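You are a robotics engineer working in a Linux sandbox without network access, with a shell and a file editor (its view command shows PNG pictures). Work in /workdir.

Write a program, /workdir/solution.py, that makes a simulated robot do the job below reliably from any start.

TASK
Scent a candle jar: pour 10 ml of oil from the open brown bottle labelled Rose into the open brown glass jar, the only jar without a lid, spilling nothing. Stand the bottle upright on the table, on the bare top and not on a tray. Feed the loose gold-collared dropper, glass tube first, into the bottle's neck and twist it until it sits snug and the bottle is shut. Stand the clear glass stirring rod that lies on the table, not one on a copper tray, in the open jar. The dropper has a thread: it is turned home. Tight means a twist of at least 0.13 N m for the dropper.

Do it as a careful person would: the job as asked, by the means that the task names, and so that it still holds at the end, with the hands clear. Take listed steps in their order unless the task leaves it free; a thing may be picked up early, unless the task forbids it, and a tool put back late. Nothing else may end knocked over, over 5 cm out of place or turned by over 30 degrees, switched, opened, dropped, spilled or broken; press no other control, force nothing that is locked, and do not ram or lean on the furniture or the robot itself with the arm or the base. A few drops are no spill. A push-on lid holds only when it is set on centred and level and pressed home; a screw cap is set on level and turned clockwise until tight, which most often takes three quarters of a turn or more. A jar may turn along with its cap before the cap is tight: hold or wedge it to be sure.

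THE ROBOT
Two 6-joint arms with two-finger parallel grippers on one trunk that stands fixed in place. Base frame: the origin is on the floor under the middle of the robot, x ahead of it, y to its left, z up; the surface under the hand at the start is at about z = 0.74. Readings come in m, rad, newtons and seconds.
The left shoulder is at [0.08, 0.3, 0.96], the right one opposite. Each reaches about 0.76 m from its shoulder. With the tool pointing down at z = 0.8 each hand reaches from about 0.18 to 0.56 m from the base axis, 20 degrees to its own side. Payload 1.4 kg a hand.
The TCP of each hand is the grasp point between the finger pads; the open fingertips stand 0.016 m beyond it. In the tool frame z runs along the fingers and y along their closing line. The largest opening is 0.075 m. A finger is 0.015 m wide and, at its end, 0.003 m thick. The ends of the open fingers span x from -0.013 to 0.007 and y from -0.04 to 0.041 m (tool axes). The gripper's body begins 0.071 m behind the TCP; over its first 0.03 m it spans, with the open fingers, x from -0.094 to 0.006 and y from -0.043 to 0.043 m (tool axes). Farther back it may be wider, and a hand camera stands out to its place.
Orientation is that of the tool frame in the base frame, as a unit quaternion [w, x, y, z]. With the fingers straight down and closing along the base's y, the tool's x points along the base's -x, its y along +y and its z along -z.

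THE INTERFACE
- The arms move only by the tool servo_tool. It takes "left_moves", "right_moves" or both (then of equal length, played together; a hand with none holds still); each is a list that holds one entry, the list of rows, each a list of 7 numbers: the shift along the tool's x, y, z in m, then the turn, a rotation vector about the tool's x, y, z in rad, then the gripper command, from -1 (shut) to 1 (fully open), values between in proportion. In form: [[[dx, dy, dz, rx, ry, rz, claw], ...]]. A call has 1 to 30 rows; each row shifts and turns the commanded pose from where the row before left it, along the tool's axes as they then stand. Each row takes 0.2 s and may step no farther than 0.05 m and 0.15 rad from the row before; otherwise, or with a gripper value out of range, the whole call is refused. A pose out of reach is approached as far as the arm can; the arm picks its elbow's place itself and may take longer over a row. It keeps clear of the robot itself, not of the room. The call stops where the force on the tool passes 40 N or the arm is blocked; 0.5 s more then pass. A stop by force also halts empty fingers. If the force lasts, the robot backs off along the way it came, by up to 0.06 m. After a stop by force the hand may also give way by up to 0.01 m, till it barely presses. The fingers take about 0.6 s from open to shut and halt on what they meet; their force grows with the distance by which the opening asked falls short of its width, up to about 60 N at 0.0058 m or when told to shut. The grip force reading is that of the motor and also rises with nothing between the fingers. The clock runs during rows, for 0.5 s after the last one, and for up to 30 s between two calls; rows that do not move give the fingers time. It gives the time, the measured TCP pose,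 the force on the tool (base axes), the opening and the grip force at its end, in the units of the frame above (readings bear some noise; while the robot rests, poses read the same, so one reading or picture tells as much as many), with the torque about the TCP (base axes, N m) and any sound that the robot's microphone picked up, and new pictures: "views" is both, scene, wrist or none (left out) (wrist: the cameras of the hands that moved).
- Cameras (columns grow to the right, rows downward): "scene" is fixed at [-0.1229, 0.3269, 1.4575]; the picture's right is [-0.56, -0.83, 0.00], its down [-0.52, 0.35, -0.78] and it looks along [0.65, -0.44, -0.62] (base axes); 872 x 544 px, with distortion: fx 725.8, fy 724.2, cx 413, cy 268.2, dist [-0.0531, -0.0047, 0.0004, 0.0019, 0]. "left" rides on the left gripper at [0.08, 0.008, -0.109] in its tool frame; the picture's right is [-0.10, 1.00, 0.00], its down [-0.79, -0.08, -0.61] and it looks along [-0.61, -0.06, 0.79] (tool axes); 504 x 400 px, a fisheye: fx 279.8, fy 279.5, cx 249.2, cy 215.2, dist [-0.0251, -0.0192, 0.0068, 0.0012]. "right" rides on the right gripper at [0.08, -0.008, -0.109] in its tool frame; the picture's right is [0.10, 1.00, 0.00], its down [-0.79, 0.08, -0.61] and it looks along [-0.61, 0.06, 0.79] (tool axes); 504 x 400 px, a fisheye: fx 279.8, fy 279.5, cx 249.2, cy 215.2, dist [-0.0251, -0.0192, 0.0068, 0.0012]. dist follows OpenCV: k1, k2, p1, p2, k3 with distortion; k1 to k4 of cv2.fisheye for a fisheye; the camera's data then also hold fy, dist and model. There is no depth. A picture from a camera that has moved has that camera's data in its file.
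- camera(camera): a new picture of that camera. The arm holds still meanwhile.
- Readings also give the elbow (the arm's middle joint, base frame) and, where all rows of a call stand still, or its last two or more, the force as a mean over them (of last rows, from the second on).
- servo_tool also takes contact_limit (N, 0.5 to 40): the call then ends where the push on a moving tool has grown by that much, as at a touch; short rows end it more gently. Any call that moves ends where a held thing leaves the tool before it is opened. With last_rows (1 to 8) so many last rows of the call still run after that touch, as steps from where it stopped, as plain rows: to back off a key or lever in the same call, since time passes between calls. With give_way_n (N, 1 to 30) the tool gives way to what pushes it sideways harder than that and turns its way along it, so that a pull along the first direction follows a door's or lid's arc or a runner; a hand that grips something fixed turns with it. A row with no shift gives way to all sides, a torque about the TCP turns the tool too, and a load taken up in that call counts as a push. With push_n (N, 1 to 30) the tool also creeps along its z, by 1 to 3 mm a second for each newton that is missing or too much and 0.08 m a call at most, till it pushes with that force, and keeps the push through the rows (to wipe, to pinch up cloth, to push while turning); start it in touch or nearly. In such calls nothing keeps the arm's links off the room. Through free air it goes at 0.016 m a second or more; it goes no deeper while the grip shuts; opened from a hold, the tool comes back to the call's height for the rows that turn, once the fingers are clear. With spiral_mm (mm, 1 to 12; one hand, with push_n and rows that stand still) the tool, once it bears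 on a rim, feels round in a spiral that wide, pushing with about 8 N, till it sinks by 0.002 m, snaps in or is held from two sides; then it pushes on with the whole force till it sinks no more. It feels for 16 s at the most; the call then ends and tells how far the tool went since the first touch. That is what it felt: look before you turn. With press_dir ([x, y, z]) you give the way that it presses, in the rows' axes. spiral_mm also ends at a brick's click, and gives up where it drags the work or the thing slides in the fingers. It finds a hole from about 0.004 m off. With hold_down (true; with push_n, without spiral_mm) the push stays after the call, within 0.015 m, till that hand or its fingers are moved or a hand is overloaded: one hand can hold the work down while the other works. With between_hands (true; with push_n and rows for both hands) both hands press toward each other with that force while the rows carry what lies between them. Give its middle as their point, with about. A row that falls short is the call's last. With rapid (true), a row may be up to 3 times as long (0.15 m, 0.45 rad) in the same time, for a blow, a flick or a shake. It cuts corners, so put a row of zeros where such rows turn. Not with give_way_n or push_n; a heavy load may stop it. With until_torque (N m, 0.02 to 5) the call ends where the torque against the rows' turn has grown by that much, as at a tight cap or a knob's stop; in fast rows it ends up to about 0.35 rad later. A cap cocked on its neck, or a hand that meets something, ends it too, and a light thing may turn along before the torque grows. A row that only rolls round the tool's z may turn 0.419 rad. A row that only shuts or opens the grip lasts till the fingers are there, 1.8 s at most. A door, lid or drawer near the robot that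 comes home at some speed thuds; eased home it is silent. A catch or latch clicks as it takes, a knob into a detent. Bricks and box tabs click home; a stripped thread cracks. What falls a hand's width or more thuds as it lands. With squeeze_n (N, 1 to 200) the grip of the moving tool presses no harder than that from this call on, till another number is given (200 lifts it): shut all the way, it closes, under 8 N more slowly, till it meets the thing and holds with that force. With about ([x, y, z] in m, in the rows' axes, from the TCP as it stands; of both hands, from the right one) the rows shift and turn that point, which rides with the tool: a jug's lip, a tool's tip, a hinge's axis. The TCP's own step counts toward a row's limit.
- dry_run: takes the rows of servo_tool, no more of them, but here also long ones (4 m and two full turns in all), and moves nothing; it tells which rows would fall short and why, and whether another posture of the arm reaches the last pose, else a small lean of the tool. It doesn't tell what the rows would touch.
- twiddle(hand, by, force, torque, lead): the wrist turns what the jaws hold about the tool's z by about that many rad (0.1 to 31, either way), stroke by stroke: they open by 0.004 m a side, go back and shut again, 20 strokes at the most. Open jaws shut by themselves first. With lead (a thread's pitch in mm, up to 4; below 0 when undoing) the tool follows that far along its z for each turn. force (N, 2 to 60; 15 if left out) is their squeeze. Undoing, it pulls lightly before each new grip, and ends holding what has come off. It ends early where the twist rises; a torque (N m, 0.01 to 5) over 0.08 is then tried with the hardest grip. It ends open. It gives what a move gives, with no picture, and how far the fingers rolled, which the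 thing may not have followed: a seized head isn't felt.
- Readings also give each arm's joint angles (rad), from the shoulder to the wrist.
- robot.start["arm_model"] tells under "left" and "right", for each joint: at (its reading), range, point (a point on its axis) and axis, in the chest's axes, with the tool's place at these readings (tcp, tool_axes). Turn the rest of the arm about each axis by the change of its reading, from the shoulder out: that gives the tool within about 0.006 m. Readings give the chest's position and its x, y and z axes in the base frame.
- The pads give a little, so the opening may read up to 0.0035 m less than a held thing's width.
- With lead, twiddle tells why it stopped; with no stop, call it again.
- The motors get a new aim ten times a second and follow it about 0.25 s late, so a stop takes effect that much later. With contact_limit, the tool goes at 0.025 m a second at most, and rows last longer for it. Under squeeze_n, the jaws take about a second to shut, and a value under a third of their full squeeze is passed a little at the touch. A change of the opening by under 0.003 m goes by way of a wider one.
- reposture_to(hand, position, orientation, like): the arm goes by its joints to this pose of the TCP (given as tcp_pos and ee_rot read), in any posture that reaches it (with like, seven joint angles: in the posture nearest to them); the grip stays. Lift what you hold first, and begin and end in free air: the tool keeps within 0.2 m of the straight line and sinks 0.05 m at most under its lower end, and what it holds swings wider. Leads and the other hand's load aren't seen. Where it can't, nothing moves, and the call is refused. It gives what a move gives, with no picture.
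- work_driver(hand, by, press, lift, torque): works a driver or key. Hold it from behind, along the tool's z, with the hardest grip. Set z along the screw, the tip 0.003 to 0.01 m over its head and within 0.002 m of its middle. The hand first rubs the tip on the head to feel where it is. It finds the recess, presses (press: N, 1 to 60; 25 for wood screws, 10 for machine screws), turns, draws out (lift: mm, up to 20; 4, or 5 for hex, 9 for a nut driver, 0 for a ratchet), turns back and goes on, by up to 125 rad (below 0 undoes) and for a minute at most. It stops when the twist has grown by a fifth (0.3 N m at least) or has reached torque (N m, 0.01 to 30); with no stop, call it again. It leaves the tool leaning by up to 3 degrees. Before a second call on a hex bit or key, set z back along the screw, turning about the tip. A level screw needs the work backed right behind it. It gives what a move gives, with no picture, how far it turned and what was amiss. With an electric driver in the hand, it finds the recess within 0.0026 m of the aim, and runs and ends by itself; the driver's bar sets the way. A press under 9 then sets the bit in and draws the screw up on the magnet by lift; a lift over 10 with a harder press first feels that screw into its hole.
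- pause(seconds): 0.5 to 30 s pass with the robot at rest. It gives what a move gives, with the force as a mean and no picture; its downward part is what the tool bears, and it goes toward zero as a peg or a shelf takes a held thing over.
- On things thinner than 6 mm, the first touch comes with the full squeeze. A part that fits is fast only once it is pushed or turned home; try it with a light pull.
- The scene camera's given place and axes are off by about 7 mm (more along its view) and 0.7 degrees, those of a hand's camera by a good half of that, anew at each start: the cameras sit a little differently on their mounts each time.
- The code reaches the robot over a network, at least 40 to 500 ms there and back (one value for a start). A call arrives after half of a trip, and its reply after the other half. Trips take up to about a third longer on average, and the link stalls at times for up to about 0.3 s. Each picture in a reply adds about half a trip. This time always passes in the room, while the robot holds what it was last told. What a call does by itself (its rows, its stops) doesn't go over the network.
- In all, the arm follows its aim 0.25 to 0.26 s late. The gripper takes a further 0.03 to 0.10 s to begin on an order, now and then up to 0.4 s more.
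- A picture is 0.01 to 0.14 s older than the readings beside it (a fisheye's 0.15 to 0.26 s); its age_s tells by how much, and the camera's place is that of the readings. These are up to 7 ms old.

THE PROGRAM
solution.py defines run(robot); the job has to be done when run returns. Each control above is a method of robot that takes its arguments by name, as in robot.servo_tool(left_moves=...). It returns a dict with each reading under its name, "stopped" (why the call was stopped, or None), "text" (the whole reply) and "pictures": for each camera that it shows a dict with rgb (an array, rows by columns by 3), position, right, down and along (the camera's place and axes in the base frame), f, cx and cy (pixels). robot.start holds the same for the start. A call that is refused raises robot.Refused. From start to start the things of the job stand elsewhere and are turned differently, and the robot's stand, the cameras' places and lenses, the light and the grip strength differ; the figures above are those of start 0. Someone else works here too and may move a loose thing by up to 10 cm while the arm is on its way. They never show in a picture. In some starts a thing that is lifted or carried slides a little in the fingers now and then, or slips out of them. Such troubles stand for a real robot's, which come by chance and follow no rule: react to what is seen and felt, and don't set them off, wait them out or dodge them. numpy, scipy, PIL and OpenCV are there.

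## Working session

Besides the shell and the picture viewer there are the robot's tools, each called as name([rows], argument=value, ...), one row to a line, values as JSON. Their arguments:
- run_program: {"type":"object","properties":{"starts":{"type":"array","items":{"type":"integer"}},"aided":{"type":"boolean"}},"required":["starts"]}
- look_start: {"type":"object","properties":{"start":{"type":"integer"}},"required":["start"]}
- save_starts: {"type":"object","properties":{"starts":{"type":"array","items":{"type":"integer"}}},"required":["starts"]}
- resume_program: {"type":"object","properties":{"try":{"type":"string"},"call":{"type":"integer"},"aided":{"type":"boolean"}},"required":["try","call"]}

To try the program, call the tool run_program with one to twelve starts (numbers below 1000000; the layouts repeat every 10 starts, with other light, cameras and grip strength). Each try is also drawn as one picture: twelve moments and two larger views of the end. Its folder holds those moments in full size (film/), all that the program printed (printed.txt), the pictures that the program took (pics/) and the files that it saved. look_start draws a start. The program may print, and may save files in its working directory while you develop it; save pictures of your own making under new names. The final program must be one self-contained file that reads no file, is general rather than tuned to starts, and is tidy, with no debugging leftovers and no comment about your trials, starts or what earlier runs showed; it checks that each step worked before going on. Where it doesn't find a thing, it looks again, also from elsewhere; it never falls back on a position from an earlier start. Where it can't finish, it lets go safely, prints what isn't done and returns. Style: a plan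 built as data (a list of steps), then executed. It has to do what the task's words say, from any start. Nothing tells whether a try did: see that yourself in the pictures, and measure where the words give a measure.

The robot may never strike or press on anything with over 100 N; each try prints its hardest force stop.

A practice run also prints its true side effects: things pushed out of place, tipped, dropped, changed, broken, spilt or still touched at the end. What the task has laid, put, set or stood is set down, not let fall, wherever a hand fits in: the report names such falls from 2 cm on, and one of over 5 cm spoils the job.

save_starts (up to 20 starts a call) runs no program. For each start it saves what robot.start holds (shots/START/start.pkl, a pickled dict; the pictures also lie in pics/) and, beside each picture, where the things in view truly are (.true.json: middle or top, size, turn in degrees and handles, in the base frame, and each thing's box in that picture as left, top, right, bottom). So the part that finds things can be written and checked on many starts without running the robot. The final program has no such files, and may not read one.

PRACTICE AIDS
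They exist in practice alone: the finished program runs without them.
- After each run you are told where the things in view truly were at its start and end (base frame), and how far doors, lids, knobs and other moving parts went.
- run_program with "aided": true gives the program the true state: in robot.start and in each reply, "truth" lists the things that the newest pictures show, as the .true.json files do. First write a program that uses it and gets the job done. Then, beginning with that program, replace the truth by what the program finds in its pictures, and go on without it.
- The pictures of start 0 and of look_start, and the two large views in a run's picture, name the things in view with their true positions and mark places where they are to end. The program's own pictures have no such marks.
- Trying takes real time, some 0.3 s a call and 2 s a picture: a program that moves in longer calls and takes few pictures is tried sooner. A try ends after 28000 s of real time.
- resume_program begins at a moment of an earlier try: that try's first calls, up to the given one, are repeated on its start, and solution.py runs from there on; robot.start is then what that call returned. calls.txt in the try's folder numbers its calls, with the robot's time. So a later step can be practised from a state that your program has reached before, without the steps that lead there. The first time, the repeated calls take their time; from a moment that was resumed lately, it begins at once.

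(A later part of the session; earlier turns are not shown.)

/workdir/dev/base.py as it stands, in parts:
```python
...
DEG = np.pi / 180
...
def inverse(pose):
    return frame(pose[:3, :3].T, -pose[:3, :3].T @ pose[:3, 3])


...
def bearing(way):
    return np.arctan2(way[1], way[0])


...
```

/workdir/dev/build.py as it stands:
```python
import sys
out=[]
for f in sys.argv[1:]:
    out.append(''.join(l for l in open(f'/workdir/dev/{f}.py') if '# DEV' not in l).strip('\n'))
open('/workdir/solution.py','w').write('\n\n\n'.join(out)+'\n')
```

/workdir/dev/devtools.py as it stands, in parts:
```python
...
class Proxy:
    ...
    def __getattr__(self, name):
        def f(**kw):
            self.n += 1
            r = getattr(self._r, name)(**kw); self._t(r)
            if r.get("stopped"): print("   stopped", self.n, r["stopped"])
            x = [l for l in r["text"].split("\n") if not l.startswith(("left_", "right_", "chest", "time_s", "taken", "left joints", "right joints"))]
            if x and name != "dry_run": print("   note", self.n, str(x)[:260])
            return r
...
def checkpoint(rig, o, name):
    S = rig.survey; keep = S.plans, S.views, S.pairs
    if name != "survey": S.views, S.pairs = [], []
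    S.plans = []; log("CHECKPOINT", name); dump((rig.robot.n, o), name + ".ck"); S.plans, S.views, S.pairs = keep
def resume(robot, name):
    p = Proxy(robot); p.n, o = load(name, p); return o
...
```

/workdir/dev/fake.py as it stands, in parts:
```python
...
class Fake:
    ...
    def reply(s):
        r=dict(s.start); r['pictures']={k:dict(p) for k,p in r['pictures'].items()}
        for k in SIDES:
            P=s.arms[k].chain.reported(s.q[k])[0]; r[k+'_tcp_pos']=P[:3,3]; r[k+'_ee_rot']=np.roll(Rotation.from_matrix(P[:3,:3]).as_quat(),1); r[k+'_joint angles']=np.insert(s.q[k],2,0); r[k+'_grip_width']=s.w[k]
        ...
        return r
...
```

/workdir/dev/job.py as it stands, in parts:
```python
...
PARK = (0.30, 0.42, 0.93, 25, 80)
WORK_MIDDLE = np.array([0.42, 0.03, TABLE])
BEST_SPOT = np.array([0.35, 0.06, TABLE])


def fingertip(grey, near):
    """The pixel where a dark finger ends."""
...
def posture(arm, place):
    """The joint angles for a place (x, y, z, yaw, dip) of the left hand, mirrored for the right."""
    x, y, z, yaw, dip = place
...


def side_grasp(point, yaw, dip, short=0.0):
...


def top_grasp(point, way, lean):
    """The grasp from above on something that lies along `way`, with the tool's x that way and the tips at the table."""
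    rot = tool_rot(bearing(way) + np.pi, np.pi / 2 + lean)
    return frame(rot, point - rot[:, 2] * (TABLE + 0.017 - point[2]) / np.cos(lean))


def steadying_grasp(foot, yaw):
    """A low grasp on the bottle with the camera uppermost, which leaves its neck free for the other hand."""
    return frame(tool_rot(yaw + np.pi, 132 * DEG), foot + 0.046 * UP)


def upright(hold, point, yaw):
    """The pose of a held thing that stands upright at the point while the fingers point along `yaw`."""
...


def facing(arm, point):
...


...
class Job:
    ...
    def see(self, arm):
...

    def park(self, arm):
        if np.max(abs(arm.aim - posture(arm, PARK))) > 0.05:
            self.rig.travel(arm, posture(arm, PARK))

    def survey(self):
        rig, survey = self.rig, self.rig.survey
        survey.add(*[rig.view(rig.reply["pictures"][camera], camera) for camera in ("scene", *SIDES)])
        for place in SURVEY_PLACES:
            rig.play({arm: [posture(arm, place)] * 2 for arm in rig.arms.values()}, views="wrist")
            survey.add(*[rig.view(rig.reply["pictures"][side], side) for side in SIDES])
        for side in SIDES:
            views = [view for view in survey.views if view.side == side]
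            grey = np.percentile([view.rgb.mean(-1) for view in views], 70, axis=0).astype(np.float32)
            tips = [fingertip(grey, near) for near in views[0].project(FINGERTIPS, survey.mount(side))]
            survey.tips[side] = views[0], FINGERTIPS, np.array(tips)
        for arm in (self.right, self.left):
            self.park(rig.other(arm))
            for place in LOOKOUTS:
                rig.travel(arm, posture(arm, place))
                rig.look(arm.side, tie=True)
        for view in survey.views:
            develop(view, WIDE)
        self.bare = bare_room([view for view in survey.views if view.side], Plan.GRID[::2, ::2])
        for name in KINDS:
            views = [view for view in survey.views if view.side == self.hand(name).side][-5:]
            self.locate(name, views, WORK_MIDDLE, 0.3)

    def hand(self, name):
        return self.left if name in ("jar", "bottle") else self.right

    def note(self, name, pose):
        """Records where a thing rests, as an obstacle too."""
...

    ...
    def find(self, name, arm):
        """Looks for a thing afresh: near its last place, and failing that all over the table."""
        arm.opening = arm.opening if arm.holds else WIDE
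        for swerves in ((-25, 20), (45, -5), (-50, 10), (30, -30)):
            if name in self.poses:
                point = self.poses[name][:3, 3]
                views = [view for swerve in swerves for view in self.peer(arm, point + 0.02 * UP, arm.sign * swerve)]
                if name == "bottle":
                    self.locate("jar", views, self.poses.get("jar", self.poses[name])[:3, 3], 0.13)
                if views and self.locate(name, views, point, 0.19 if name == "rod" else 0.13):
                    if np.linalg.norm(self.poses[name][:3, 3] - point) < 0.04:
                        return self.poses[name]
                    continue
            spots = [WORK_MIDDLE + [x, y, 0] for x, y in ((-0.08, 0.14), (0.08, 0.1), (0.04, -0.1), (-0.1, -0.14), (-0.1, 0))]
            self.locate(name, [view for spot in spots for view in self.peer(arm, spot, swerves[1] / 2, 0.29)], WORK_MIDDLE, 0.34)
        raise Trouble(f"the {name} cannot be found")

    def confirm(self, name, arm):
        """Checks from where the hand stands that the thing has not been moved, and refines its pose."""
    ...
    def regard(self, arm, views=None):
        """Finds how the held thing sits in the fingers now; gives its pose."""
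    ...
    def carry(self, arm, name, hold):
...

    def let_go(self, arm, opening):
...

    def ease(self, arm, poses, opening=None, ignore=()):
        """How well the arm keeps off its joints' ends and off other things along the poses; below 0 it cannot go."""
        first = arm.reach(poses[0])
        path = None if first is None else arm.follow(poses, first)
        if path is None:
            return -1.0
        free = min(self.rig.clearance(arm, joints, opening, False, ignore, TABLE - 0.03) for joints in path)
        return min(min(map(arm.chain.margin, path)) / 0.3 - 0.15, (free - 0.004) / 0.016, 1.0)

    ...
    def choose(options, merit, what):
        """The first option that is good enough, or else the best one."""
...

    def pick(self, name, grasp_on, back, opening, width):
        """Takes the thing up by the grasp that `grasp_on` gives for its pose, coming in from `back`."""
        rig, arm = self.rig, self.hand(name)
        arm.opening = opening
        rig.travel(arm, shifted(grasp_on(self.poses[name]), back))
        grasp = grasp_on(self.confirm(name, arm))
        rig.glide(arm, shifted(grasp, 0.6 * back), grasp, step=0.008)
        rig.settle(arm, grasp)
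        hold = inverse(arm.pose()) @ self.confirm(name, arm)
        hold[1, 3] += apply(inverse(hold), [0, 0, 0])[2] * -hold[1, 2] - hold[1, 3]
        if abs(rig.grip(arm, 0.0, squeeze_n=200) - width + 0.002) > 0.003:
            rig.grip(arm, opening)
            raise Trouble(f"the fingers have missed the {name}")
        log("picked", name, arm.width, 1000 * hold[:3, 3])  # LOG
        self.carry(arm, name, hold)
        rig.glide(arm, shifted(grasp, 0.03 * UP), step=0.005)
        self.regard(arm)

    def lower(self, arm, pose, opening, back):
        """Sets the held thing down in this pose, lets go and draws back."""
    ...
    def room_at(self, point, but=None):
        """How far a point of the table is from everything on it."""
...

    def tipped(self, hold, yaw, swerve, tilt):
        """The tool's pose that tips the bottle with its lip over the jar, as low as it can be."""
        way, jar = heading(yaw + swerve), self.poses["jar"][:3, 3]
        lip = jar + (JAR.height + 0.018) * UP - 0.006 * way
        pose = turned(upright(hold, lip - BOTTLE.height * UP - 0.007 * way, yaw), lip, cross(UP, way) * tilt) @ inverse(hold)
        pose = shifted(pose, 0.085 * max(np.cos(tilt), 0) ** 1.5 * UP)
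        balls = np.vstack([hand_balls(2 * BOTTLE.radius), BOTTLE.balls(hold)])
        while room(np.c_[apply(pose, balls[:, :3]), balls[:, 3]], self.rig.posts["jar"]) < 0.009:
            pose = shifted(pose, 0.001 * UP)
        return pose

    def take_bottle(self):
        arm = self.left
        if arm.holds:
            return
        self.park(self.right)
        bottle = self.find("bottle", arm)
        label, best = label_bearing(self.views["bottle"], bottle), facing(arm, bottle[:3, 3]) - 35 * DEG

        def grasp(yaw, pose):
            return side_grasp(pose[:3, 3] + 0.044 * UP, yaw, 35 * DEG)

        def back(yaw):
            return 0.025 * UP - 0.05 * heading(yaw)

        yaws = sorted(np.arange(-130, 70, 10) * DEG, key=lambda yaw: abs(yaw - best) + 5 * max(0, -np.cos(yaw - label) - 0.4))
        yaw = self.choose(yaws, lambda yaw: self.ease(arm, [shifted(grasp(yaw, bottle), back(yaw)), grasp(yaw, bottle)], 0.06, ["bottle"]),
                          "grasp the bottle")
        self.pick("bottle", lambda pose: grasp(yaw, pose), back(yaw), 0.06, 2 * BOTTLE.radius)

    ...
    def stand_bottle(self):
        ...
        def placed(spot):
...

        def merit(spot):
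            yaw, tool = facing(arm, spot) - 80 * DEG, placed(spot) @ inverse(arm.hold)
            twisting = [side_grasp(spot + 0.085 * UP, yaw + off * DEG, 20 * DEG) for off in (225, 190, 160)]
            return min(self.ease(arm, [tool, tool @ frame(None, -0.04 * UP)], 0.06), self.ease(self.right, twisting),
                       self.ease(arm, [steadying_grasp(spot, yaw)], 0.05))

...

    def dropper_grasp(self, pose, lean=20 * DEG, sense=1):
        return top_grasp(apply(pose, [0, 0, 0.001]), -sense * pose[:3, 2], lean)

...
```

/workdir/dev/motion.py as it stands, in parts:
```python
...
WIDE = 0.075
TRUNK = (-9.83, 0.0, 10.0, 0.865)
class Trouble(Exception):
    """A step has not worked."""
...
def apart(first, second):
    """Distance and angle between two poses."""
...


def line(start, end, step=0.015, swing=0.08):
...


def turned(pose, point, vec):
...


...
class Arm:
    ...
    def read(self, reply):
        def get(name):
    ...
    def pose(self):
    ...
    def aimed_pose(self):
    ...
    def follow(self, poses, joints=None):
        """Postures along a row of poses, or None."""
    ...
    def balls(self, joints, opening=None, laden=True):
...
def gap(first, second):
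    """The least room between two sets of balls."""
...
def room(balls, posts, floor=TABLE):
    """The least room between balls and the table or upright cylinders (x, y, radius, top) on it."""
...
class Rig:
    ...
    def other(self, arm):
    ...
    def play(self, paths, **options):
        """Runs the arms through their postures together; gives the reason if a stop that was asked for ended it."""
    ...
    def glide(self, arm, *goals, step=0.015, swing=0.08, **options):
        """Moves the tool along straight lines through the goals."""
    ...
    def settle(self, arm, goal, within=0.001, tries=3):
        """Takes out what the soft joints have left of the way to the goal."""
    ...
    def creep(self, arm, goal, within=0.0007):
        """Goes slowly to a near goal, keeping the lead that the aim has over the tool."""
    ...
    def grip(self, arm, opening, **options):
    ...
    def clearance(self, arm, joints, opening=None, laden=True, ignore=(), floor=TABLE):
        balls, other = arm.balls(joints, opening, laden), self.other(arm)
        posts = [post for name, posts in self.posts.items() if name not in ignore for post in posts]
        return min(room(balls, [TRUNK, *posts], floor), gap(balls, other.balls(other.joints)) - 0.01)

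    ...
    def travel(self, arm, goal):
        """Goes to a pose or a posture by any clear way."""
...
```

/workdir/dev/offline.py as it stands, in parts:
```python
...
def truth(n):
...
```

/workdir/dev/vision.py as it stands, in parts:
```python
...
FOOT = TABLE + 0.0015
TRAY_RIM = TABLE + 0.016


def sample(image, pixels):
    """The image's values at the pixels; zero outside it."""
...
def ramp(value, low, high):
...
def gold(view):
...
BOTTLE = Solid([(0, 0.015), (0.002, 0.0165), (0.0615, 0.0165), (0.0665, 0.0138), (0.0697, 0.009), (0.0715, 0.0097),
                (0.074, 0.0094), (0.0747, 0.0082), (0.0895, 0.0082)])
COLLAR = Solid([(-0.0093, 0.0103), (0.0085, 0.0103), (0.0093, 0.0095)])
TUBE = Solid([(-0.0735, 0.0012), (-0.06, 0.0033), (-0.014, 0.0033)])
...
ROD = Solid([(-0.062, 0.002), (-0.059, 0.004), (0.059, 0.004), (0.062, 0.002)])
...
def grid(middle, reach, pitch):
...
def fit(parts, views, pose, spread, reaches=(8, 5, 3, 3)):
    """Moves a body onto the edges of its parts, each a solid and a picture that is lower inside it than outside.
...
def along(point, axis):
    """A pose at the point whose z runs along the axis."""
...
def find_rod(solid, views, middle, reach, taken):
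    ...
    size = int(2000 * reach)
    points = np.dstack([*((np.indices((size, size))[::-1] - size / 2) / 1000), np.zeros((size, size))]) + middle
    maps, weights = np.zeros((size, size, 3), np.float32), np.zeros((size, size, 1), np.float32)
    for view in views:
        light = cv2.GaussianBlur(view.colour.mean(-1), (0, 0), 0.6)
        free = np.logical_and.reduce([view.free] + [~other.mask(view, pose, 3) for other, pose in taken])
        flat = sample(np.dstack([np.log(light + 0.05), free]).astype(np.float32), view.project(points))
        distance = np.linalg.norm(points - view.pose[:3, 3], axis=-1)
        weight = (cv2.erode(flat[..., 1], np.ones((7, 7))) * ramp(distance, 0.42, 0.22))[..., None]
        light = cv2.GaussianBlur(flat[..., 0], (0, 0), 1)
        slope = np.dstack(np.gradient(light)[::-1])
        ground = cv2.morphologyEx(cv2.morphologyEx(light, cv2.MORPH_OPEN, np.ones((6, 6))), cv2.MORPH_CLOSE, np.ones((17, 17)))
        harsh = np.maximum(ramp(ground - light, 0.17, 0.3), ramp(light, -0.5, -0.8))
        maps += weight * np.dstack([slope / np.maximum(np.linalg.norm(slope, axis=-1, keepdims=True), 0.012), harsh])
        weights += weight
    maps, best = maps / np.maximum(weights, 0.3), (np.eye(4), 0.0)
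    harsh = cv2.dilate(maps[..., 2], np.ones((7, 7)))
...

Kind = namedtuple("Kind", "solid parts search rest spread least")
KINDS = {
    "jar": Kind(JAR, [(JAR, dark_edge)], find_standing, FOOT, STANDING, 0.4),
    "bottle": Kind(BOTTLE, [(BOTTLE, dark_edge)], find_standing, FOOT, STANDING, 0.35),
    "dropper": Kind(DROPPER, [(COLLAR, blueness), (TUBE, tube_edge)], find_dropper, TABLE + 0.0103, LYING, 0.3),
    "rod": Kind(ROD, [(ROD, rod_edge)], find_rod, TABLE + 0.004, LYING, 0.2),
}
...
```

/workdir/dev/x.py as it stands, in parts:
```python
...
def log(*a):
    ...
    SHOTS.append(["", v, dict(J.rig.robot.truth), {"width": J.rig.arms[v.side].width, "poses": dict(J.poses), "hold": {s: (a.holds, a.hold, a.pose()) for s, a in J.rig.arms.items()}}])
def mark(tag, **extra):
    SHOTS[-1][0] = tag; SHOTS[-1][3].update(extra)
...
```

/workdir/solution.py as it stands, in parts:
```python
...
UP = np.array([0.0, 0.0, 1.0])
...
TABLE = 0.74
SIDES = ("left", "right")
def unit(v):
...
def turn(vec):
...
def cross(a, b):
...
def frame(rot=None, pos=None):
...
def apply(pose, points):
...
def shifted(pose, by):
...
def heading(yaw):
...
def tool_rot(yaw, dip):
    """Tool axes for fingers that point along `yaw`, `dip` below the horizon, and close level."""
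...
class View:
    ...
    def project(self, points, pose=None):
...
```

```bash
cd /workdir; cat runs/016_start3/log.txt | cut -c1-300
```

```text
[200/0] 0 45 [ 2.3  0.3 85.2] 63.97 Tq -0.02 0.07 F [0.1 0.2 1.5] Lyaw -110.1 TRUE [ 0.  0. 85.] 0 130 B [362. 110. 785.] 0 -78 stopped in row 3 (right hand): the torque grew by the amount asked; the commanded pose is 
[202/1] 0 25 [ 0.1  1.9 87.4] 26.59 Tq 0.16 -0.09 F [-1.4 -4.2  1.3] Lyaw -110.4 TRUE [ 0.  0. 85.] 1 93 B [362. 111. 786.] 1 -77 
[202/1] CHECKPOINT stroke0
[209/2] grip 0.0198 [ 3.2  1.8 87.7] 105.1 TRUE [ 0.  0. 85.] 1 92 B [362. 111. 786.] 1 -77 0.0002435
[211/3] 1 85 [ 3.2  2.  86.1] 86.07 Tq 0.11 -0.03 F [ 2.6  1.9 -0.3] Lyaw -110.2 TRUE [ 0.  0. 85.] 0 73 B [362. 111. 785.] 0 -77 
[213/4] 1 65 [ 2.4  2.6 85.9] 65.9 Tq 0.12 0.01 F [ 2.2 -0.1  0.4] Lyaw -110.1 TRUE [ 0.  0. 85.] 0 53 B [362. 111. 785.] 0 -77 
[215/5] 1 45 [ 1.3  2.1 86.4] 46.22 Tq 0.12 -0.03 F [ 0.2 -1.3  0.5] Lyaw -110.2 TRUE [ 0.  0. 85.] 0 33 B [362. 110. 785.] 0 -77 
[217/6] 1 25 [ 0.9  1.  88.1] 26.51 Tq 0.12 -0.01 F [-1.1 -3.6  1.7] Lyaw -110.2 TRUE [ 0.  0. 85.] 1 14 B [361. 109. 785.] 1 -77 
[217/6] CHECKPOINT stroke1
[224/7] grip 0.0202 [ 2.1  1.5 86.5] 105.1 TRUE [ 1.  0. 85.] 1 14 B [361. 109. 785.] 0 -77 -0.0001305
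[226/8] 2 85 [ 2.3  1.9 85.5] 86.02 Tq 0.08 -0.03 F [3.4 2.3 0.2] Lyaw -110.2 TRUE [ 0.  0. 84.] 0 -5 B [362. 109. 785.] 0 -77 
[228/9] 2 65 [ 2.3  2.1 85.2] 66.01 Tq 0.1 -0.03 F [-0.6 -2.6  1.1] Lyaw -110.1 TRUE [ 0.  0. 84.] 0 -25 B [362. 110. 785.] 0 -77 
[230/10] 2 45 [ 1.6  0.8 85.8] 46.26 Tq 0.08 0.04 F [ 0.3 -0.3  0.2] Lyaw -110.1 TRUE [ 0.  0. 84.] 0 -45 B [361. 108. 785.] 0 -78 
[232/11] 2 25 [ 1.1  0.2 87.5] 26.04 Tq 0.13 -0.1 F [-2.7 -3.3  1.3] Lyaw -110.2 TRUE [ 0.  0. 83.] 1 -65 B [361. 108. 786.] 1 -78 
[232/11] CHECKPOINT stroke2
[237/12] grip 0.0198 [ 1.4  1.6 86.4] 105.2 TRUE [ 0.  0. 84.] 0 -65 B [361. 108. 785.] 0 -78 0.0004849
[239/13] 3 85 [ 2.5  1.8 85.1] 85.88 Tq 0.05 0 F [2.7 1.7 0.2] Lyaw -110.2 TRUE [ 0.  0. 84.] 0 -84 B [361. 108. 785.] 0 -78 
[241/14] 3 65 [ 3.2  1.5 85.1] 66.24 Tq 0.07 0.01 F [ 1.6  1.9 -0.5] Lyaw -110.1 TRUE [ 1.  1. 83.] 0 -104 B [361. 108. 785.] 0 -78 
[243/15] 3 45 [ 2.   0.6 85.3] 46.17 Tq 0.11 0.04 F [ 1. -2.  0.] Lyaw -110.2 TRUE [ 0.  0. 83.] 0 -124 B [361. 107. 785.] 0 -78 
[245/16] 3 25 [ 2.5 -0.6 87. ] 25.94 Tq 0.08 -0.05 F [-1.6 -2.8  3. ] Lyaw -110.2 TRUE [ 0.  0. 83.] 0 -144 B [361. 107. 786.] 0 -78 
[245/16] CHECKPOINT stroke3
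[251/17] grip 0.0191 [ 1.1  1.1 85.6] 105.5 TRUE [ 0.  0. 83.] 0 -144 B [361. 107. 786.] 0 -78 -0.0001145
[253/18] 4 85 [ 2.3  1.4 84.2] 85.96 Tq 0.05 0.03 F [ 2.7  2.  -0.8] Lyaw -110.1 TRUE [ 0.  0. 83.] 0 -163 B [361. 108. 785.] 0 -78 
[255/19] 4 65 [ 3.1  1.2 83.8] 65.86 Tq 0.06 -0.03 F [2.5 1.6 0.5] Lyaw -110 TRUE [ 0.  0. 83.] 0 177 B [361. 108. 785.] 0 -78 
[257/20] 4 45 [ 1.9  1.1 84.5] 46.13 Tq 0.14 -0.06 F [2.3 1.3 0.3] Lyaw -110 TRUE [ 0.  0. 83.] 0 157 B [361. 107. 785.] 0 -78 
[259/21] 4 25 [ 1.7  0.2 86.5] 26.67 Tq 0.28 -0.15 F [-0.9 -2.7  0.8] Lyaw -110.1 TRUE [ 0.  0. 83.] 1 138 B [360. 107. 786.] 1 -78 
[259/21] CHECKPOINT stroke4
[265/22] grip 0.0198 [ 1.1  1.4 85.6] 105.3 TRUE [ 0.  0. 82.] 0 138 B [361. 107. 786.] 0 -78 -0.0003398
[267/23] 5 85 [ 1.1  1.4 84.4] 103.9 Tq -0.09 0.07 F [ 1.8  1.  -1.3] Lyaw -110.2 TRUE [ 0.  0. 83.] 0 137 B [361. 108. 785.] 0 -78 stopped in row 3 (right hand): the torque grew by the amount asked; the commanded pose is 
[269/24] 5 65 [ 2.1  0.8 84.1] 101.1 Tq -0.2 0.12 F [1.3 1.  1.2] Lyaw -110.2 TRUE [ 0.  0. 83.] 0 134 B [361. 108. 785.] 0 -78 stopped in row 3 (right hand): the torque grew by the amount asked; the commanded pose is 
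[271/25] 5 45 [ 1.8  1.2 84.1] 98.85 Tq -0.17 0.12 F [-1.7 -0.1  1.9] Lyaw -110.2 TRUE [ 0.  0. 83.] 0 132 B [361. 108. 785.] 0 -78 stopped in row 3 (right hand): the torque grew by the amount asked; the commanded pose is 
[273/26] 5 25 [ 0.9  1.4 84.5] 97.37 Tq -0.1 0.02 F [-4.2 -2.8  1.1] Lyaw -110.1 TRUE [ 0.  0. 83.] 1 131 B [360. 108. 785.] 1 -78 stopped in row 3 (right hand): the torque grew by the amount asked; the commanded pose is 
[273/26] CHECKPOINT stroke5
[279/27] grip 0.0191 [ 0.6  0.9 85.6] 105.6 TRUE [ 0.  0. 82.] 1 132 B [361. 108. 785.] 1 -78 2.545e-05
```

```bash
cd /workdir/dev; cat > e9.py <<'E'
def T(J, cam="right"):
    J.see(J.rig.arms[cam]); t = J.rig.robot.truth
    d, b = t["dropper"], t["dropper bottle"]
    return "TRUE", 1000 * (np.array(d["centre"]) - b["centre"])[2] + 66, d.get("yaw"), "B", b.get("tilt"), b.get("yaw")
def main(robot):
    J = resume(robot, "/workdir/runs/016_start3/stroke3.ck"); rig, L, R = J.rig, J.left, J.right
    c = J.poses["bottle"][:3, 3] + [0.0017, 0.0011, 0.0855]
    def over(yaw): return upright(R.hold, c, yaw * DEG) @ inverse(R.hold)
    for sq, span, st in ((4, 60, 10), (6, 40, 8), (9, 32, 8), (13, 32, 8), (18, 32, 8), (200, 70, 5)):
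        rig.grip(R, 0.033); start = 100
        rig.glide(R, *[over(v) for v in np.linspace(bearing(R.aimed_pose()[:3, 2]) / DEG, start, 9)[1:]], swing=0.12); rig.settle(R, over(start))
        log("grip", sq, rig.grip(R, 0, squeeze_n=sq), rig.reply["right_gripper_force"], *T(J))
        for y in np.arange(start - st, start - span - 1, -st):
            rig.glide(R, *[over(v) for v in np.linspace(y + st, y, 3)[1:]])
            log(y, "%.1f" % (bearing(R.pose()[:3, 2]) / DEG - y), "Tq", R.torque[2], L.torque[2], "Lyaw", bearing(L.pose()[:3, 2]) / DEG, *T(J))
E
python3 build.py base survey motion vision job devtools x e9
```

```text
(no output)
```

resume_program(try="016_start3", call=245, aided=true)

```text
start 3: the program ran to its end; ended at 430 s after 112 calls; force stops 0; side effects: drop rose is still touched; drop rose/cap is still touched; picture: runs/017_start3/film.png
truly, at the start (base frame, m): dropper bottle middle [0.518, 0.032, 0.787], turned -64.0 degrees; candle jar middle [0.598, 0.045, 0.785], turned -50.0 degrees; white table top [0.58, -0.05, 0.74], turned -90.0 degrees; glass stirring rod middle [0.402, -0.117, 0.744], turned 79.0 degrees; scent wheel chart middle [0.518, 0.308, 0.74], its own corners [[0.581, 0.371, 0.74], [0.455, 0.371, 0.74], [0.455, 0.245, 0.74], [0.581, 0.245, 0.74]], 100% lying open; scent wheel chart middle [0.525, -0.417, 0.74], its own corners [[0.463, -0.353, 0.74], [0.461, -0.479, 0.741], [0.587, -0.481, 0.74], [0.589, -0.355, 0.74]], 100% lying open; fragrance sheet middle [0.589, -0.281, 0.74], its own corners [[0.695, -0.337, 0.74], [0.694, -0.223, 0.74], [0.482, -0.225, 0.74], [0.483, -0.339, 0.74]], 100% lying open; fragrance sheet middle [0.56, 0.439, 0.74], its own corners [[0.667, 0.384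, 0.74], [0.665, 0.498, 0.74], [0.453, 0.495, 0.74], [0.455, 0.381, 0.741]], 100% lying open; instruction card middle [0.59, -0.14, 0.74], turned -91.0 degrees; hold button middle [0.497, -0.054, 0.758], slid to -0.0 (shut 0.0, open 0.001); power button middle [0.487, -0.049, 0.758], slid to -0.0 (shut 0.0, open 0.001); unit button middle [0.497, -0.044, 0.758], slid to -0.0 (shut 0.0, open 0.001); pen middle [0.595, -0.498, 0.744], turned -4.0 degrees; probe thermometer middle [0.582, -0.046, 0.749], turned 2.0 degrees; dropper middle [0.404, 0.01, 0.751], turned -90.0 degrees; pen middle [0.603, -0.534, 0.744], turned 1.0 degrees
truly, at the end (base frame, m): dropper bottle middle [0.357, 0.109, 0.785], turned -80.0 degrees; candle jar middle [0.597, 0.042, 0.785], turned -50.0 degrees; white table top [0.58, -0.05, 0.74], turned -90.0 degrees; glass stirring rod middle [0.402, -0.117, 0.744], turned 79.0 degrees; dropper middle [0.357, 0.109, 0.802], turned 129.0 degrees; power button middle [0.487, -0.049, 0.758], slid to -0.0 (shut 0.0, open 0.001); unit button middle [0.497, -0.044, 0.758], slid to -0.0 (shut 0.0, open 0.001); hold button middle [0.497, -0.054, 0.758], slid to -0.0 (shut 0.0, open 0.001); probe thermometer middle [0.582, -0.046, 0.749], turned 2.0 degrees; copper tray middle [0.583, 0.045, 0.747], turned -89.0 degrees; wooden wick holder middle [0.579, 0.001, 0.743], turned 1.0 degrees; scent wheel chart middle [0.518, 0.308, 0.74], its own corners [[0.581, 0.371, 0.74], [0.455, 0.371, 0.74], [0.455, 0.245, 0.74], [0.581, 0.245, 0.74]], 100% lying open; round-headed scent strip middle [0.644, 0.028, 0.751], turned 43.0 degrees; round-headed scent strip middle [0.645, 0.029, 0.75], turned 46.0 degrees; round-headed scent strip middle [0.645, 0.025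, 0.75], turned 41.0 degrees; instruction card middle [0.59, -0.14, 0.74], turned -91.0 degrees
truly, parts that move: hold button slides from 0 (shut) to 1 (open) mm: -0 at the start, -0 to -0 on the way, -0 at the end; power button slides from 0 (shut) to 1 (open) mm: -0 at the start, -0 to -0 on the way, -0 at the end; unit button slides from 0 (shut) to 1 (open) mm: -0 at the start, -0 to -0 on the way, -0 at the end
```

```bash
cd /workdir; cat runs/017_start3/log.txt | cut -c1-300
```

```text
[250/0] grip 4 0.0202 2.3 TRUE 84 -144 B 0 -78
[252/1] 90 1.1 Tq 0.14 0.03 Lyaw -109.9 TRUE 83 -152 B 0 -78
[254/2] 80 0.8 Tq 0.1 -0.04 Lyaw -109.9 TRUE 83 -162 B 0 -78
[256/3] 70 1.1 Tq 0.09 -0.01 Lyaw -110 TRUE 83 -172 B 0 -78
[258/4] 60 0.8 Tq 0.06 -0.05 Lyaw -110 TRUE 83 178 B 0 -78
[260/5] 50 1.0 Tq 0.15 0.03 Lyaw -110.1 TRUE 83 168 B 0 -78
[262/6] 40 1.4 Tq 0.09 0.01 Lyaw -110.3 TRUE 83 159 B 1 -78
[269/7] grip 6 0.0202 5.6 TRUE 83 159 B 0 -77
[271/8] 92 1.0 Tq 0.06 -0.01 Lyaw -110.1 TRUE 83 155 B 0 -77
[273/9] 84 1.2 Tq 0.12 -0.01 Lyaw -110.1 TRUE 83 154 B 0 -77
[275/10] 76 1.4 Tq 0.13 -0.06 Lyaw -110 TRUE 82 149 B 0 -78
[277/11] 68 1.3 Tq 0.19 -0.04 Lyaw -110 TRUE 82 148 B 0 -78
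[279/12] 60 0.8 Tq 0.13 -0.06 Lyaw -110 TRUE 82 148 B 0 -78
[286/13] grip 9 0.0205 10.8 TRUE 82 148 B 0 -78
[288/14] 92 1.4 Tq 0.1 -0.02 Lyaw -109.9 TRUE 82 148 B 0 -78
[290/15] 84 1.3 Tq 0.11 -0.06 Lyaw -109.9 TRUE 82 148 B 0 -78
[292/16] 76 1.4 Tq 0.23 -0.09 Lyaw -110 TRUE 82 148 B 0 -78
[294/17] 68 1.6 Tq 0.2 -0.1 Lyaw -109.9 TRUE 82 145 B 0 -78
[299/18] grip 13 0.0205 11.6 TRUE 82 145 B 0 -78
[301/19] 92 1.3 Tq 0.1 -0.07 Lyaw -109.9 TRUE 82 145 B 0 -78
[303/20] 84 1.4 Tq 0.15 -0.08 Lyaw -109.9 TRUE 82 145 B 0 -78
[305/21] 76 1.4 Tq 0.18 -0.05 Lyaw -110 TRUE 82 145 B 0 -78
[307/22] 68 1.6 Tq 0.27 -0.15 Lyaw -110.1 TRUE 82 138 B 0 -78
[314/23] grip 18 0.0205 14.2 TRUE 82 138 B 0 -78
[316/24] 92 1.7 Tq 0.14 -0.04 Lyaw -110 TRUE 82 138 B 0 -78
[318/25] 84 1.2 Tq 0.16 -0.07 Lyaw -110 TRUE 82 138 B 0 -78
[320/26] 76 1.4 Tq 0.21 -0.08 Lyaw -110 TRUE 82 138 B 0 -78
[322/27] 68 1.7 Tq 0.27 -0.12 Lyaw -110 TRUE 82 138 B 0 -78
[329/28] grip 200 0.0198 51.7 TRUE 82 138 B 0 -78
[331/29] 95 1.5 Tq 0.29 -0.16 Lyaw -110 TRUE 82 135 B 0 -78
[333/30] 90 1.8 Tq 0.46 -0.33 Lyaw -110 TRUE 82 130 B 1 -78
[335/31] 85 2.7 Tq 0.62 -0.5 Lyaw -110.2 TRUE 83 129 B 1 -79
[337/32] 80 2.9 Tq 0.59 -0.49 Lyaw -110.2 TRUE 83 129 B 1 -79
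[339/33] 75 2.2 Tq 0.54 -0.43 Lyaw -110.1 TRUE 83 129 B 1 -79
[341/34] 70 2.4 Tq 0.43 -0.38 Lyaw -110.1 TRUE 83 130 B 1 -79
[343/35] 65 2.0 Tq 0.37 -0.32 Lyaw -110.1 TRUE 83 130 B 1 -78
[345/36] 60 2.7 Tq 0.37 -0.39 Lyaw -110.1 TRUE 82 130 B 1 -78
[347/37] 55 2.9 Tq 0.73 -0.54 Lyaw -110.3 TRUE 83 129 B 1 -79
[349/38] 50 3.2 Tq 0.87 -0.69 Lyaw -110.2 TRUE 83 129 B 2 -79
[351/39] 45 3.5 Tq 0.89 -0.72 Lyaw -110.5 TRUE 83 128 B 2 -80
[353/40] 40 3.4 Tq 0.74 -0.66 Lyaw -110.6 TRUE 83 128 B 2 -80
[355/41] 35 3.2 Tq 0.63 -0.61 Lyaw -110.7 TRUE 83 128 B 1 -80
[357/42] 30 2.9 Tq 0.64 -0.52 Lyaw -110.7 TRUE 83 129 B 1 -80
```

```bash
cd /workdir/dev; cp job.py job_v1.py; python3 - <<'E'
s=open('motion.py').read()
s=s.replace("""        return min(room(balls, [TRUNK, *posts], floor), gap(balls, other.balls(other.joints)) - 0.01)""",
"""        least = room(balls, [TRUNK, *posts], floor)
        return least if other.side in ignore else min(least, gap(balls, other.balls(other.joints)) - 0.01)""")
open('motion.py','w').write(s)

s=open('vision.py').read()
s=s.replace("* ramp(distance, 0.42, 0.22))[..., None]","* ramp(distance, 0.42, 0.22) * (points[..., 0] < FARTHEST))[..., None]")
s=s.replace("TRAY_RIM = TABLE + 0.016\n","TRAY_RIM = TABLE + 0.016\nFARTHEST = 0.65\n")
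s=s.replace('"solid parts search rest spread least")','"solid parts search rest spread least width")')
s=s.replace("STANDING, 0.4)","STANDING, 0.4, 0.072)").replace("STANDING, 0.35)","STANDING, 0.35, 0.031)").replace("LYING, 0.3)","LYING, 0.3, 0.0195)").replace("LYING, 0.2)","LYING, 0.2, 0.0065)")
s+='''

def collar_height(view, bottle):
    """How high above the bottle's foot the middle of the gold collar is; None where none shows."""
    heights, toward = np.arange(0.06, 0.125, 0.0005), bearing(view.pose[:3, 3] - bottle[:3, 3])
    around = COLLAR.radius * np.array([heading(toward + angle * DEG) for angle in range(-50, 51, 10)])
    golden = sample(gold(view), view.project(bottle[:3, 3] + around[:, None] + heights[:, None] * UP)).mean(0)
    golden = np.convolve(ramp(golden, 0.1, 0.4), np.hanning(45) ** 0.5, "same")
    return float(heights[golden.argmax()]) if golden.max() > 12 else None
'''
open('vision.py','w').write(s)

s=open('job.py').read()
a=s.index("    def dropper_grasp(")
s=s[:a]+'''    def lay_down(self, arm, merit):
        """Lays the held dropper or rod on free table, where `merit` of its pose is good."""
        kind, held, places = KINDS[arm.holds], arm.pose() @ arm.hold, []
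        level = tool_rot(0, np.pi / 2 + np.arctan(-arm.hold[2, 2] / arm.hold[0, 2]) * -1) @ arm.hold[:3, :3]
        for spot, off in product(grid([BEST_SPOT[0], -0.04, kind.rest], (0.07, 0.25), 0.02), (40, 70, 0, -40, -90)):
            way = heading(facing(self.right, spot) + off * DEG)
            place = frame(turn((bearing(way) - bearing(level[:, 2])) * UP) @ level, spot)
            if all(self.room_at(ball[:3]) > 0.03 for ball in kind.solid.balls(place)[::3]):
                places.append(place)
        places.sort(key=lambda place: np.dot(apart(place, held), [1, 0.03]))
        place = self.choose(places, lambda place: min(self.ease_down(arm, place @ inverse(arm.hold)), merit(place)), f"lay the {arm.holds} down")
        self.rig.travel(arm, shifted(place @ inverse(arm.hold), 0.04 * UP))
        self.lower(arm, place, 0.045, 0.05 * UP)

    def ease_down(self, arm, grasp, name=None):
        return self.ease(arm, [shifted(grasp, 0.05 * UP), grasp], 0.045, [name])

    def take_lying(self, name, holds):
        """Picks the thing up by one of the holds (hand, sense, lean); where none is in reach, first lays it elsewhere."""
        def merit(hold, pose=None):
            return self.ease_down(hold[0], lying_grasp(name, self.poses[name] if pose is None else pose, *hold[1:]), name)

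        def take(holds):
            arm, *how = self.choose(holds, merit, f"grasp the {name}")
            self.pick(arm, name, lambda pose: lying_grasp(name, pose, *how), 0.05 * UP, KINDS[name].width + 0.025)
            return arm

        self.find(name, holds[0][0])
        if not any(merit(hold) > 0.3 for hold in holds):
            arm = take(product((self.right, self.left), (-1, 1), np.array([0, -15, 15, -30]) * DEG))
            self.lay_down(arm, lambda place: max(merit(hold, place) for hold in holds))
            self.find(name, holds[0][0])
        take(holds)

    def take_dropper(self):
        if not self.holder("dropper"):
            self.take_lying("dropper", [(self.right, 1, 20 * DEG)])

    def sight(self, arm, name):
        """Measures the held thing against the standing one, with both hands' cameras from two sides."""
        views = [self.see(arm), self.see(self.rig.other(arm))]
        parts, spread = KINDS[name].parts, [0, 0, 0, 0.002, 0.002, 0.001]
        pose, agreed = fit(parts, views, self.poses[name], spread)
        log("sight", name, 1000 * (pose - self.poses[name])[:3, 3], agreed)  # LOG
        if agreed < 0.4 or apart(pose, self.poses[name])[0] > 0.008:
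            raise Trouble(f"the {name} is not where it was")
        self.note(name, pose)
        for view in views:
            off = (pose - fit(parts, [view], pose, spread, (3, 3))[0])[:3, 3]
            ray = unit(apply(pose, 0.05 * UP) - view.pose[:3, 3])
            view.pose = shifted(view.pose, off - ray * (ray @ off))
        mark("sight", vp=[view.pose for view in views])  # LOG
        return self.regard(arm, views)

    def over_neck(self, height):
        """The right hand's pose that has the dropper on the bottle's axis, with its collar at this height."""
        foot, arm = self.poses["bottle"][:3, 3], self.right
        return upright(arm.hold, foot + height * UP, facing(arm, foot) + 10 * DEG) @ inverse(arm.hold)

    def feed(self):
        rig, arm, foot = self.rig, self.right, self.poses["bottle"][:3, 3]
        self.park(self.left)
        self.rise(arm)
        rig.travel(arm, self.over_neck(0.195))
        rig.travel(self.left, side_grasp(foot + 0.125 * UP, facing(arm, foot) - 90 * DEG, 45 * DEG, 0.115))
        for height in (0.178, 0.169, 0.169, 0.169, 0.169):
            rig.creep(arm, self.over_neck(height))
            off = apply(self.sight(arm, "bottle"), TUBE.profile[0, 0] * UP) - self.poses["bottle"][:3, 3]
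            log("tip", 1000 * off, *true_gap(self))  # LOG
            if np.hypot(*off[:2]) < 0.0015 and off[2] < BOTTLE.height + 0.009:
                break
        else:
            raise Trouble("the tube does not come over the bottle's neck")
        for height in (0.165, 0.156, 0.136, 0.116, 0.104):
            rig.creep(arm, self.over_neck(height))
            if apart(arm.pose(), self.over_neck(height))[0] > 0.004:
                raise Trouble("the tube does not go into the bottle")

    def steady_bottle(self):
        rig, arm, foot = self.rig, self.left, self.poses["bottle"][:3, 3]
        if arm.opening > 0:
            grasp, arm.opening = steadying_grasp(arm, foot), 0.055
            rig.travel(arm, shifted(grasp, 0.03 * UP - 0.06 * heading(bearing(grasp[:3, 2]))))
            rig.glide(arm, grasp, step=0.008)
            rig.settle(arm, grasp)
            self.clasp(arm, "bottle")

    def collar_sits(self, highest):
        view = self.see(self.right)
        bottle = fit(KINDS["bottle"].parts, [view], self.poses["bottle"], [0, 0, 0, 0.002, 0.002, 0.002])[0]
        height = collar_height(view, bottle)
        log("collar", height, 1000 * (bottle - self.poses["bottle"])[:3, 3], *true_gap(self)); mark("collar", b=bottle)  # LOG
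        return height is not None and height < highest

    def seat(self):
        rig, arm = self.rig, self.right
        for spiral in (3, 4, 5):
            rig.creep(arm, self.over_neck(0.1))
            down = [float(v) for v in -arm.aimed_pose()[2, :3]]
            rig.play({arm: [arm.aim] * 3}, push_n=5, spiral_mm=spiral, press_dir=down)
            arm.aim = arm.joints
            if self.collar_sits(0.09):
                self.let_go(arm, 0.035)
                return
            rig.creep(arm, self.over_neck(0.105))
        raise Trouble("the collar does not go over the bottle's neck")

    def twist(self):
        rig, arm, twists = self.rig, self.right, []
        for _ in range(9):
            foot = apply(self.left.pose(), self.left.hold[:3, 3])
            stroke, arm.opening = twisting_grasps(self.left, foot), 0.035
            if apart(arm.pose(), stroke[0])[0] > 0.03:
                rig.travel(arm, stroke[len(stroke) // 2] @ frame(None, -0.05 * UP))
            nearest = np.argmin([apart(arm.pose(), grasp)[1] for grasp in stroke])
            rig.glide(arm, *stroke[nearest::-1], step=0.008, swing=0.12)
            rig.settle(arm, stroke[0])
            self.clasp(arm, "dropper", 40)
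            for k in range(1, len(stroke), 3):
                rig.glide(arm, *[shifted(grasp, -0.001 * UP) for grasp in stroke[k:k + 3]])
                twists.append((arm.torque[2] - self.left.torque[2]) / 2)
                if np.mean(twists[-2:]) > TIGHT + np.clip(np.median(twists[:8]), 0, 0.1):
                    log("twists", np.array(twists), *true_gap(self))  # LOG
                    return
            rig.grip(arm, 0.035)
        log("twists", np.array(twists))  # LOG
        raise Trouble("the dropper does not get tight")

    def check_bottle(self):
        self.withdraw(self.right)
        if not self.collar_sits(0.087):
            raise Trouble("the dropper does not sit on the bottle")
        self.withdraw(self.left)
        self.confirm("bottle", self.right)

    def rod_path(self, hold, yaw, swerve):
        """The tool's poses that bring the rod down into the jar and lean it on the rim."""
        floor = self.poses["jar"][:3, 3] + JAR_FLOOR * UP
        poses = [upright(hold, floor + (ROD.height + lift) * UP, yaw) @ inverse(hold) for lift in (0.105, 0.05, 0.008)]
        return poses + [shifted(turned(poses[-1], floor + 0.008 * UP, cross(UP, heading(yaw + swerve)) * 17 * DEG), -0.008 * UP)]

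    def rod_way(self, arm, hold):
        best = facing(arm, self.poses["jar"][:3, 3])
        ways = [(best + off * DEG, swerve * DEG) for off, swerve in product((0, 20, -20), (0, 50, -50, 90, -90))]
        return ways, lambda way: self.ease(arm, self.rod_path(hold, *way), 0.03)

    def take_rod(self):
        if not self.holder("rod"):
            hold = inverse(lying_grasp("rod", along(KINDS["rod"].rest * UP, [1, 0, 0]), 1, 12 * DEG)) @ along(KINDS["rod"].rest * UP, [1, 0, 0])
            arms = [arm for arm in (self.right, self.left) for ways, merit in [self.rod_way(arm, hold)] if any(merit(way) > 0.2 for way in ways)]
            self.take_lying("rod", list(product(arms or [self.left], (1, -1), [12 * DEG])))

    def stand_rod(self):
        rig, arm, jar = self.rig, self.holder("rod"), self.poses["jar"][:3, 3]
        if arm.hold[0, 2] > 0:
            self.carry(arm, "rod", arm.hold @ frame(turn([np.pi, 0, 0])))
        way, watcher = self.choose(*self.rod_way(arm, arm.hold), "stand the rod in the jar"), rig.other(arm)
        self.park(watcher)
        self.rise(arm)
        rig.travel(arm, self.rod_path(arm.hold, *way)[0])
        rig.settle(arm, self.rod_path(arm.hold, *way)[0])
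        rig.travel(watcher, side_grasp(jar + 0.17 * UP, way[0] + arm.sign * 80 * DEG, 42 * DEG, 0.12))
        try:  # LOG
            self.sight(arm, "jar")  # LOG
        except Trouble as e: log(e)  # LOG
        for pose in self.rod_path(arm.hold, *way)[1:]:
            rig.creep(arm, pose, 0.0015)
            log("rod", 1000 * (arm.pose() - pose)[:3, 3]); self.see(watcher); log(self.rig.robot.truth.get("glass stirring rod"))  # LOG
        self.let_go(arm, 0.03)
        self.see(arm)  # LOG
        self.withdraw(arm)
        self.see(arm); self.see(watcher); mark("stood"); log(self.rig.robot.truth.get("glass stirring rod"))  # LOG

    def rise(self, arm):
        """Lifts the hand straight up, till what it holds is above all that stands on the table."""
        pose = arm.aimed_pose()
        lowest = min([pose[2, 3], *apply(pose, arm.burden[:, :3])[:, 2]])
        for lift in (TABLE + 0.135 - lowest) * np.array([1, 0.7, 0.4]):
            if lift > 0 and arm.follow(line(pose, shifted(pose, lift * UP))):
                self.rig.glide(arm, shifted(pose, lift * UP), step=0.01)
                return

    def withdraw(self, arm):
        """Opens the fingers and draws them back from what is between them."""
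        self.rig.grip(arm, min(WIDE, max(arm.opening, arm.width + 0.015 * (arm.opening == 0))))
        pose = arm.aimed_pose()
        for back in (0.05, 0.03):
            if arm.follow(line(pose, pose @ frame(None, -back * UP))):
                self.rig.glide(arm, pose @ frame(None, -back * UP), step=0.008)
                return

    def clear_hands(self):
        for arm in self.rig.arms.values():
            self.park(arm)
'''
s=s.replace('''def steadying_grasp(foot, yaw):
    """A low grasp on the bottle with the camera uppermost, which leaves its neck free for the other hand."""
    return frame(tool_rot(yaw + np.pi, 132 * DEG), foot + 0.046 * UP)
''','''def steadying_grasp(arm, foot):
    """A low grasp on the bottle with the camera uppermost, which leaves its neck free for the other hand."""
    return frame(tool_rot(facing(arm, foot) + 100 * DEG, 132 * DEG), foot + 0.046 * UP)


def twisting_grasps(holder, foot):
    """Grasps on the collar along one clockwise stroke, across from the hand that steadies the bottle."""
    return [side_grasp(foot + 0.087 * UP, facing(holder, foot) + off * DEG, 20 * DEG, 0.006) for off in np.linspace(135, 63, 16)]
''')
s=s.replace('''def top_grasp(point, way, lean):
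    """The grasp from above on something that lies along `way`, with the tool's x that way and the tips at the table."""
    rot = tool_rot(bearing(way) + np.pi, np.pi / 2 + lean)
''','''def lying_grasp(name, pose, sense, lean):
    """The grasp from above on the dropper's collar or the rod's end, with the fingertips at the table."""
    point = apply(pose, sense * {"dropper": 0.001, "rod": 0.048}[name] * UP)
    rot = tool_rot(bearing(sense * pose[:3, 2]), np.pi / 2 + lean)
''')
s=s.replace("BEST_SPOT = np.array([0.35, 0.06, TABLE])\n","BEST_SPOT = np.array([0.35, 0.06, TABLE])\nJAR_FLOOR = 0.005\nTIGHT = 0.22\n")
s=s.replace('''        if np.max(abs(arm.aim - posture(arm, PARK))) > 0.05:
            self.rig.travel(arm, posture(arm, PARK))
''','''        if not arm.holds and np.max(abs(arm.aim - posture(arm, PARK))) > 0.05:
            self.rig.travel(arm, posture(arm, PARK))
            arm.opening = WIDE
''')
s=s.replace("view.side == self.hand(name).side][-5:]",'view.side == ("left" if name in ("jar", "bottle") else "right")][-5:]')
s=s.replace('''    def hand(self, name):
        return self.left if name in ("jar", "bottle") else self.right
''','''    def holder(self, name):
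        return next((arm for arm in self.rig.arms.values() if arm.holds == name), None)
''')
s=s.replace('''        arm.opening = arm.opening if arm.holds else WIDE
''','''        self.park(self.rig.other(arm))
        arm.opening = WIDE
''')
s=s.replace("opening, False, ignore, TABLE - 0.03)","opening, False, [*SIDES, *ignore], TABLE - 0.03)")
s=s.replace('''    def pick(self, name, grasp_on, back, opening, width):''','''    def clasp(self, arm, name, squeeze=200):
        """Shuts the fingers on the thing, which centres it between them."""
        hold, opening = inverse(arm.pose()) @ self.poses[name], arm.opening
        hold[1, 3] = -hold[1, 2] * inverse(hold)[2, 3]
        if abs(self.rig.grip(arm, 0.0, squeeze_n=squeeze) - KINDS[name].width) > 0.0035:
            self.rig.grip(arm, opening)
            raise Trouble(f"the fingers have missed the {name}")
        arm.hold = hold

    def pick(self, arm, name, grasp_on, back, opening):''')
s=s.replace('''        rig, arm = self.rig, self.hand(name)
        arm.opening = opening
''','''        rig = self.rig
        self.park(rig.other(arm))
        arm.opening = opening
''')
a=s.index("        hold = inverse(arm.pose()) @ self.confirm(name, arm)"); b=s.index("        rig.glide(arm, shifted(grasp, 0.03 * UP)")
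s=s[:a]+'''        self.confirm(name, arm)
        self.clasp(arm, name)
        log("picked", name, arm.width, 1000 * arm.hold[:3, 3])  # LOG
        self.carry(arm, name, arm.hold)
'''+s[b:]
s=s.replace('''        rig.glide(arm, shifted(grasp, 0.03 * UP), step=0.005)
        self.regard(arm)''','''        rig.glide(arm, shifted(grasp, 0.03 * UP), step=0.005)
        if name != "rod":
            self.regard(arm)
        else: self.see(arm); mark("rodheld")  # LOG''')
s=s.replace('self.pick("bottle", lambda pose: grasp(yaw, pose), back(yaw), 0.06, 2 * BOTTLE.radius)','self.pick(arm, "bottle", lambda pose: grasp(yaw, pose), back(yaw), 0.06)')
s=s.replace('''        self.park(self.right)
        bottle = self.find''','''        bottle = self.find''')
s=s.replace('''            yaw, tool = facing(arm, spot) - 80 * DEG, placed(spot) @ inverse(arm.hold)
            twisting = [side_grasp(spot + 0.085 * UP, yaw + off * DEG, 20 * DEG) for off in (225, 190, 160)]
            return min(self.ease(arm, [tool, tool @ frame(None, -0.04 * UP)], 0.06), self.ease(self.right, twisting),
                       self.ease(arm, [steadying_grasp(spot, yaw)], 0.05))''','''            tool = placed(spot) @ inverse(arm.hold)
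            return min(self.ease(arm, [tool, tool @ frame(None, -0.04 * UP)], 0.06), self.ease(arm, [steadying_grasp(arm, spot)], 0.05),
                       self.ease(self.right, twisting_grasps(arm, spot)[::5], 0.035))''')
s=s.replace('self.rig.posts["jar"]) < 0.009:','self.rig.posts["jar"]) < 0.013 + 0.02 * max(np.cos(tilt), 0):')
open('job.py','w').write(s)
s=open('x.py').read()
s=s.replace("def mark(",'''def true_gap(J):
    t = J.rig.robot.truth
    if "dropper" not in t: return []
    d, b = t["dropper"], t["dropper bottle"]
    return "TRUE", 1000 * (np.array(d["centre"]) - b["centre"]) + [0, 0, 66], d.get("tilt"), d.get("yaw"), "B", b.get("tilt"), b.get("yaw")
def mark(''')
open('x.py','w').write(s)
E
cat > e7.py <<'E'
def main(robot):
    J = Job(Proxy(robot)); rig = J.rig
    for step in ("survey", "take_bottle", "pour", "stand_bottle", "take_dropper", "feed", "steady_bottle", "seat", "twist", "check_bottle", "take_rod", "stand_rod", "clear_hands"):
        getattr(J, step)(); checkpoint(rig, J, step)
E
sed -i 's/if r.get("stopped"): print("   stopped", self.n, r\["stopped"\])/if r.get("stopped"): log("   stopped", r["stopped"][:150])/; s/if x and name != "dry_run": print("   note", self.n, str(x)\[:260\])/if [l for l in x if not l.startswith("stopped")] and name != "dry_run": log("   note", str(x)[:260])/' devtools.py
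python3 build.py base survey motion vision job devtools x e7; python3 -m pyflakes ../solution.py 2>&1 | head; nproc; df -h /workdir | tail -1; du -sh ../runs
```

```text
python3.13: No module named pyflakes
2
/dev/vda        252G  3.3G   78G   5% /
1.7G	../runs
```

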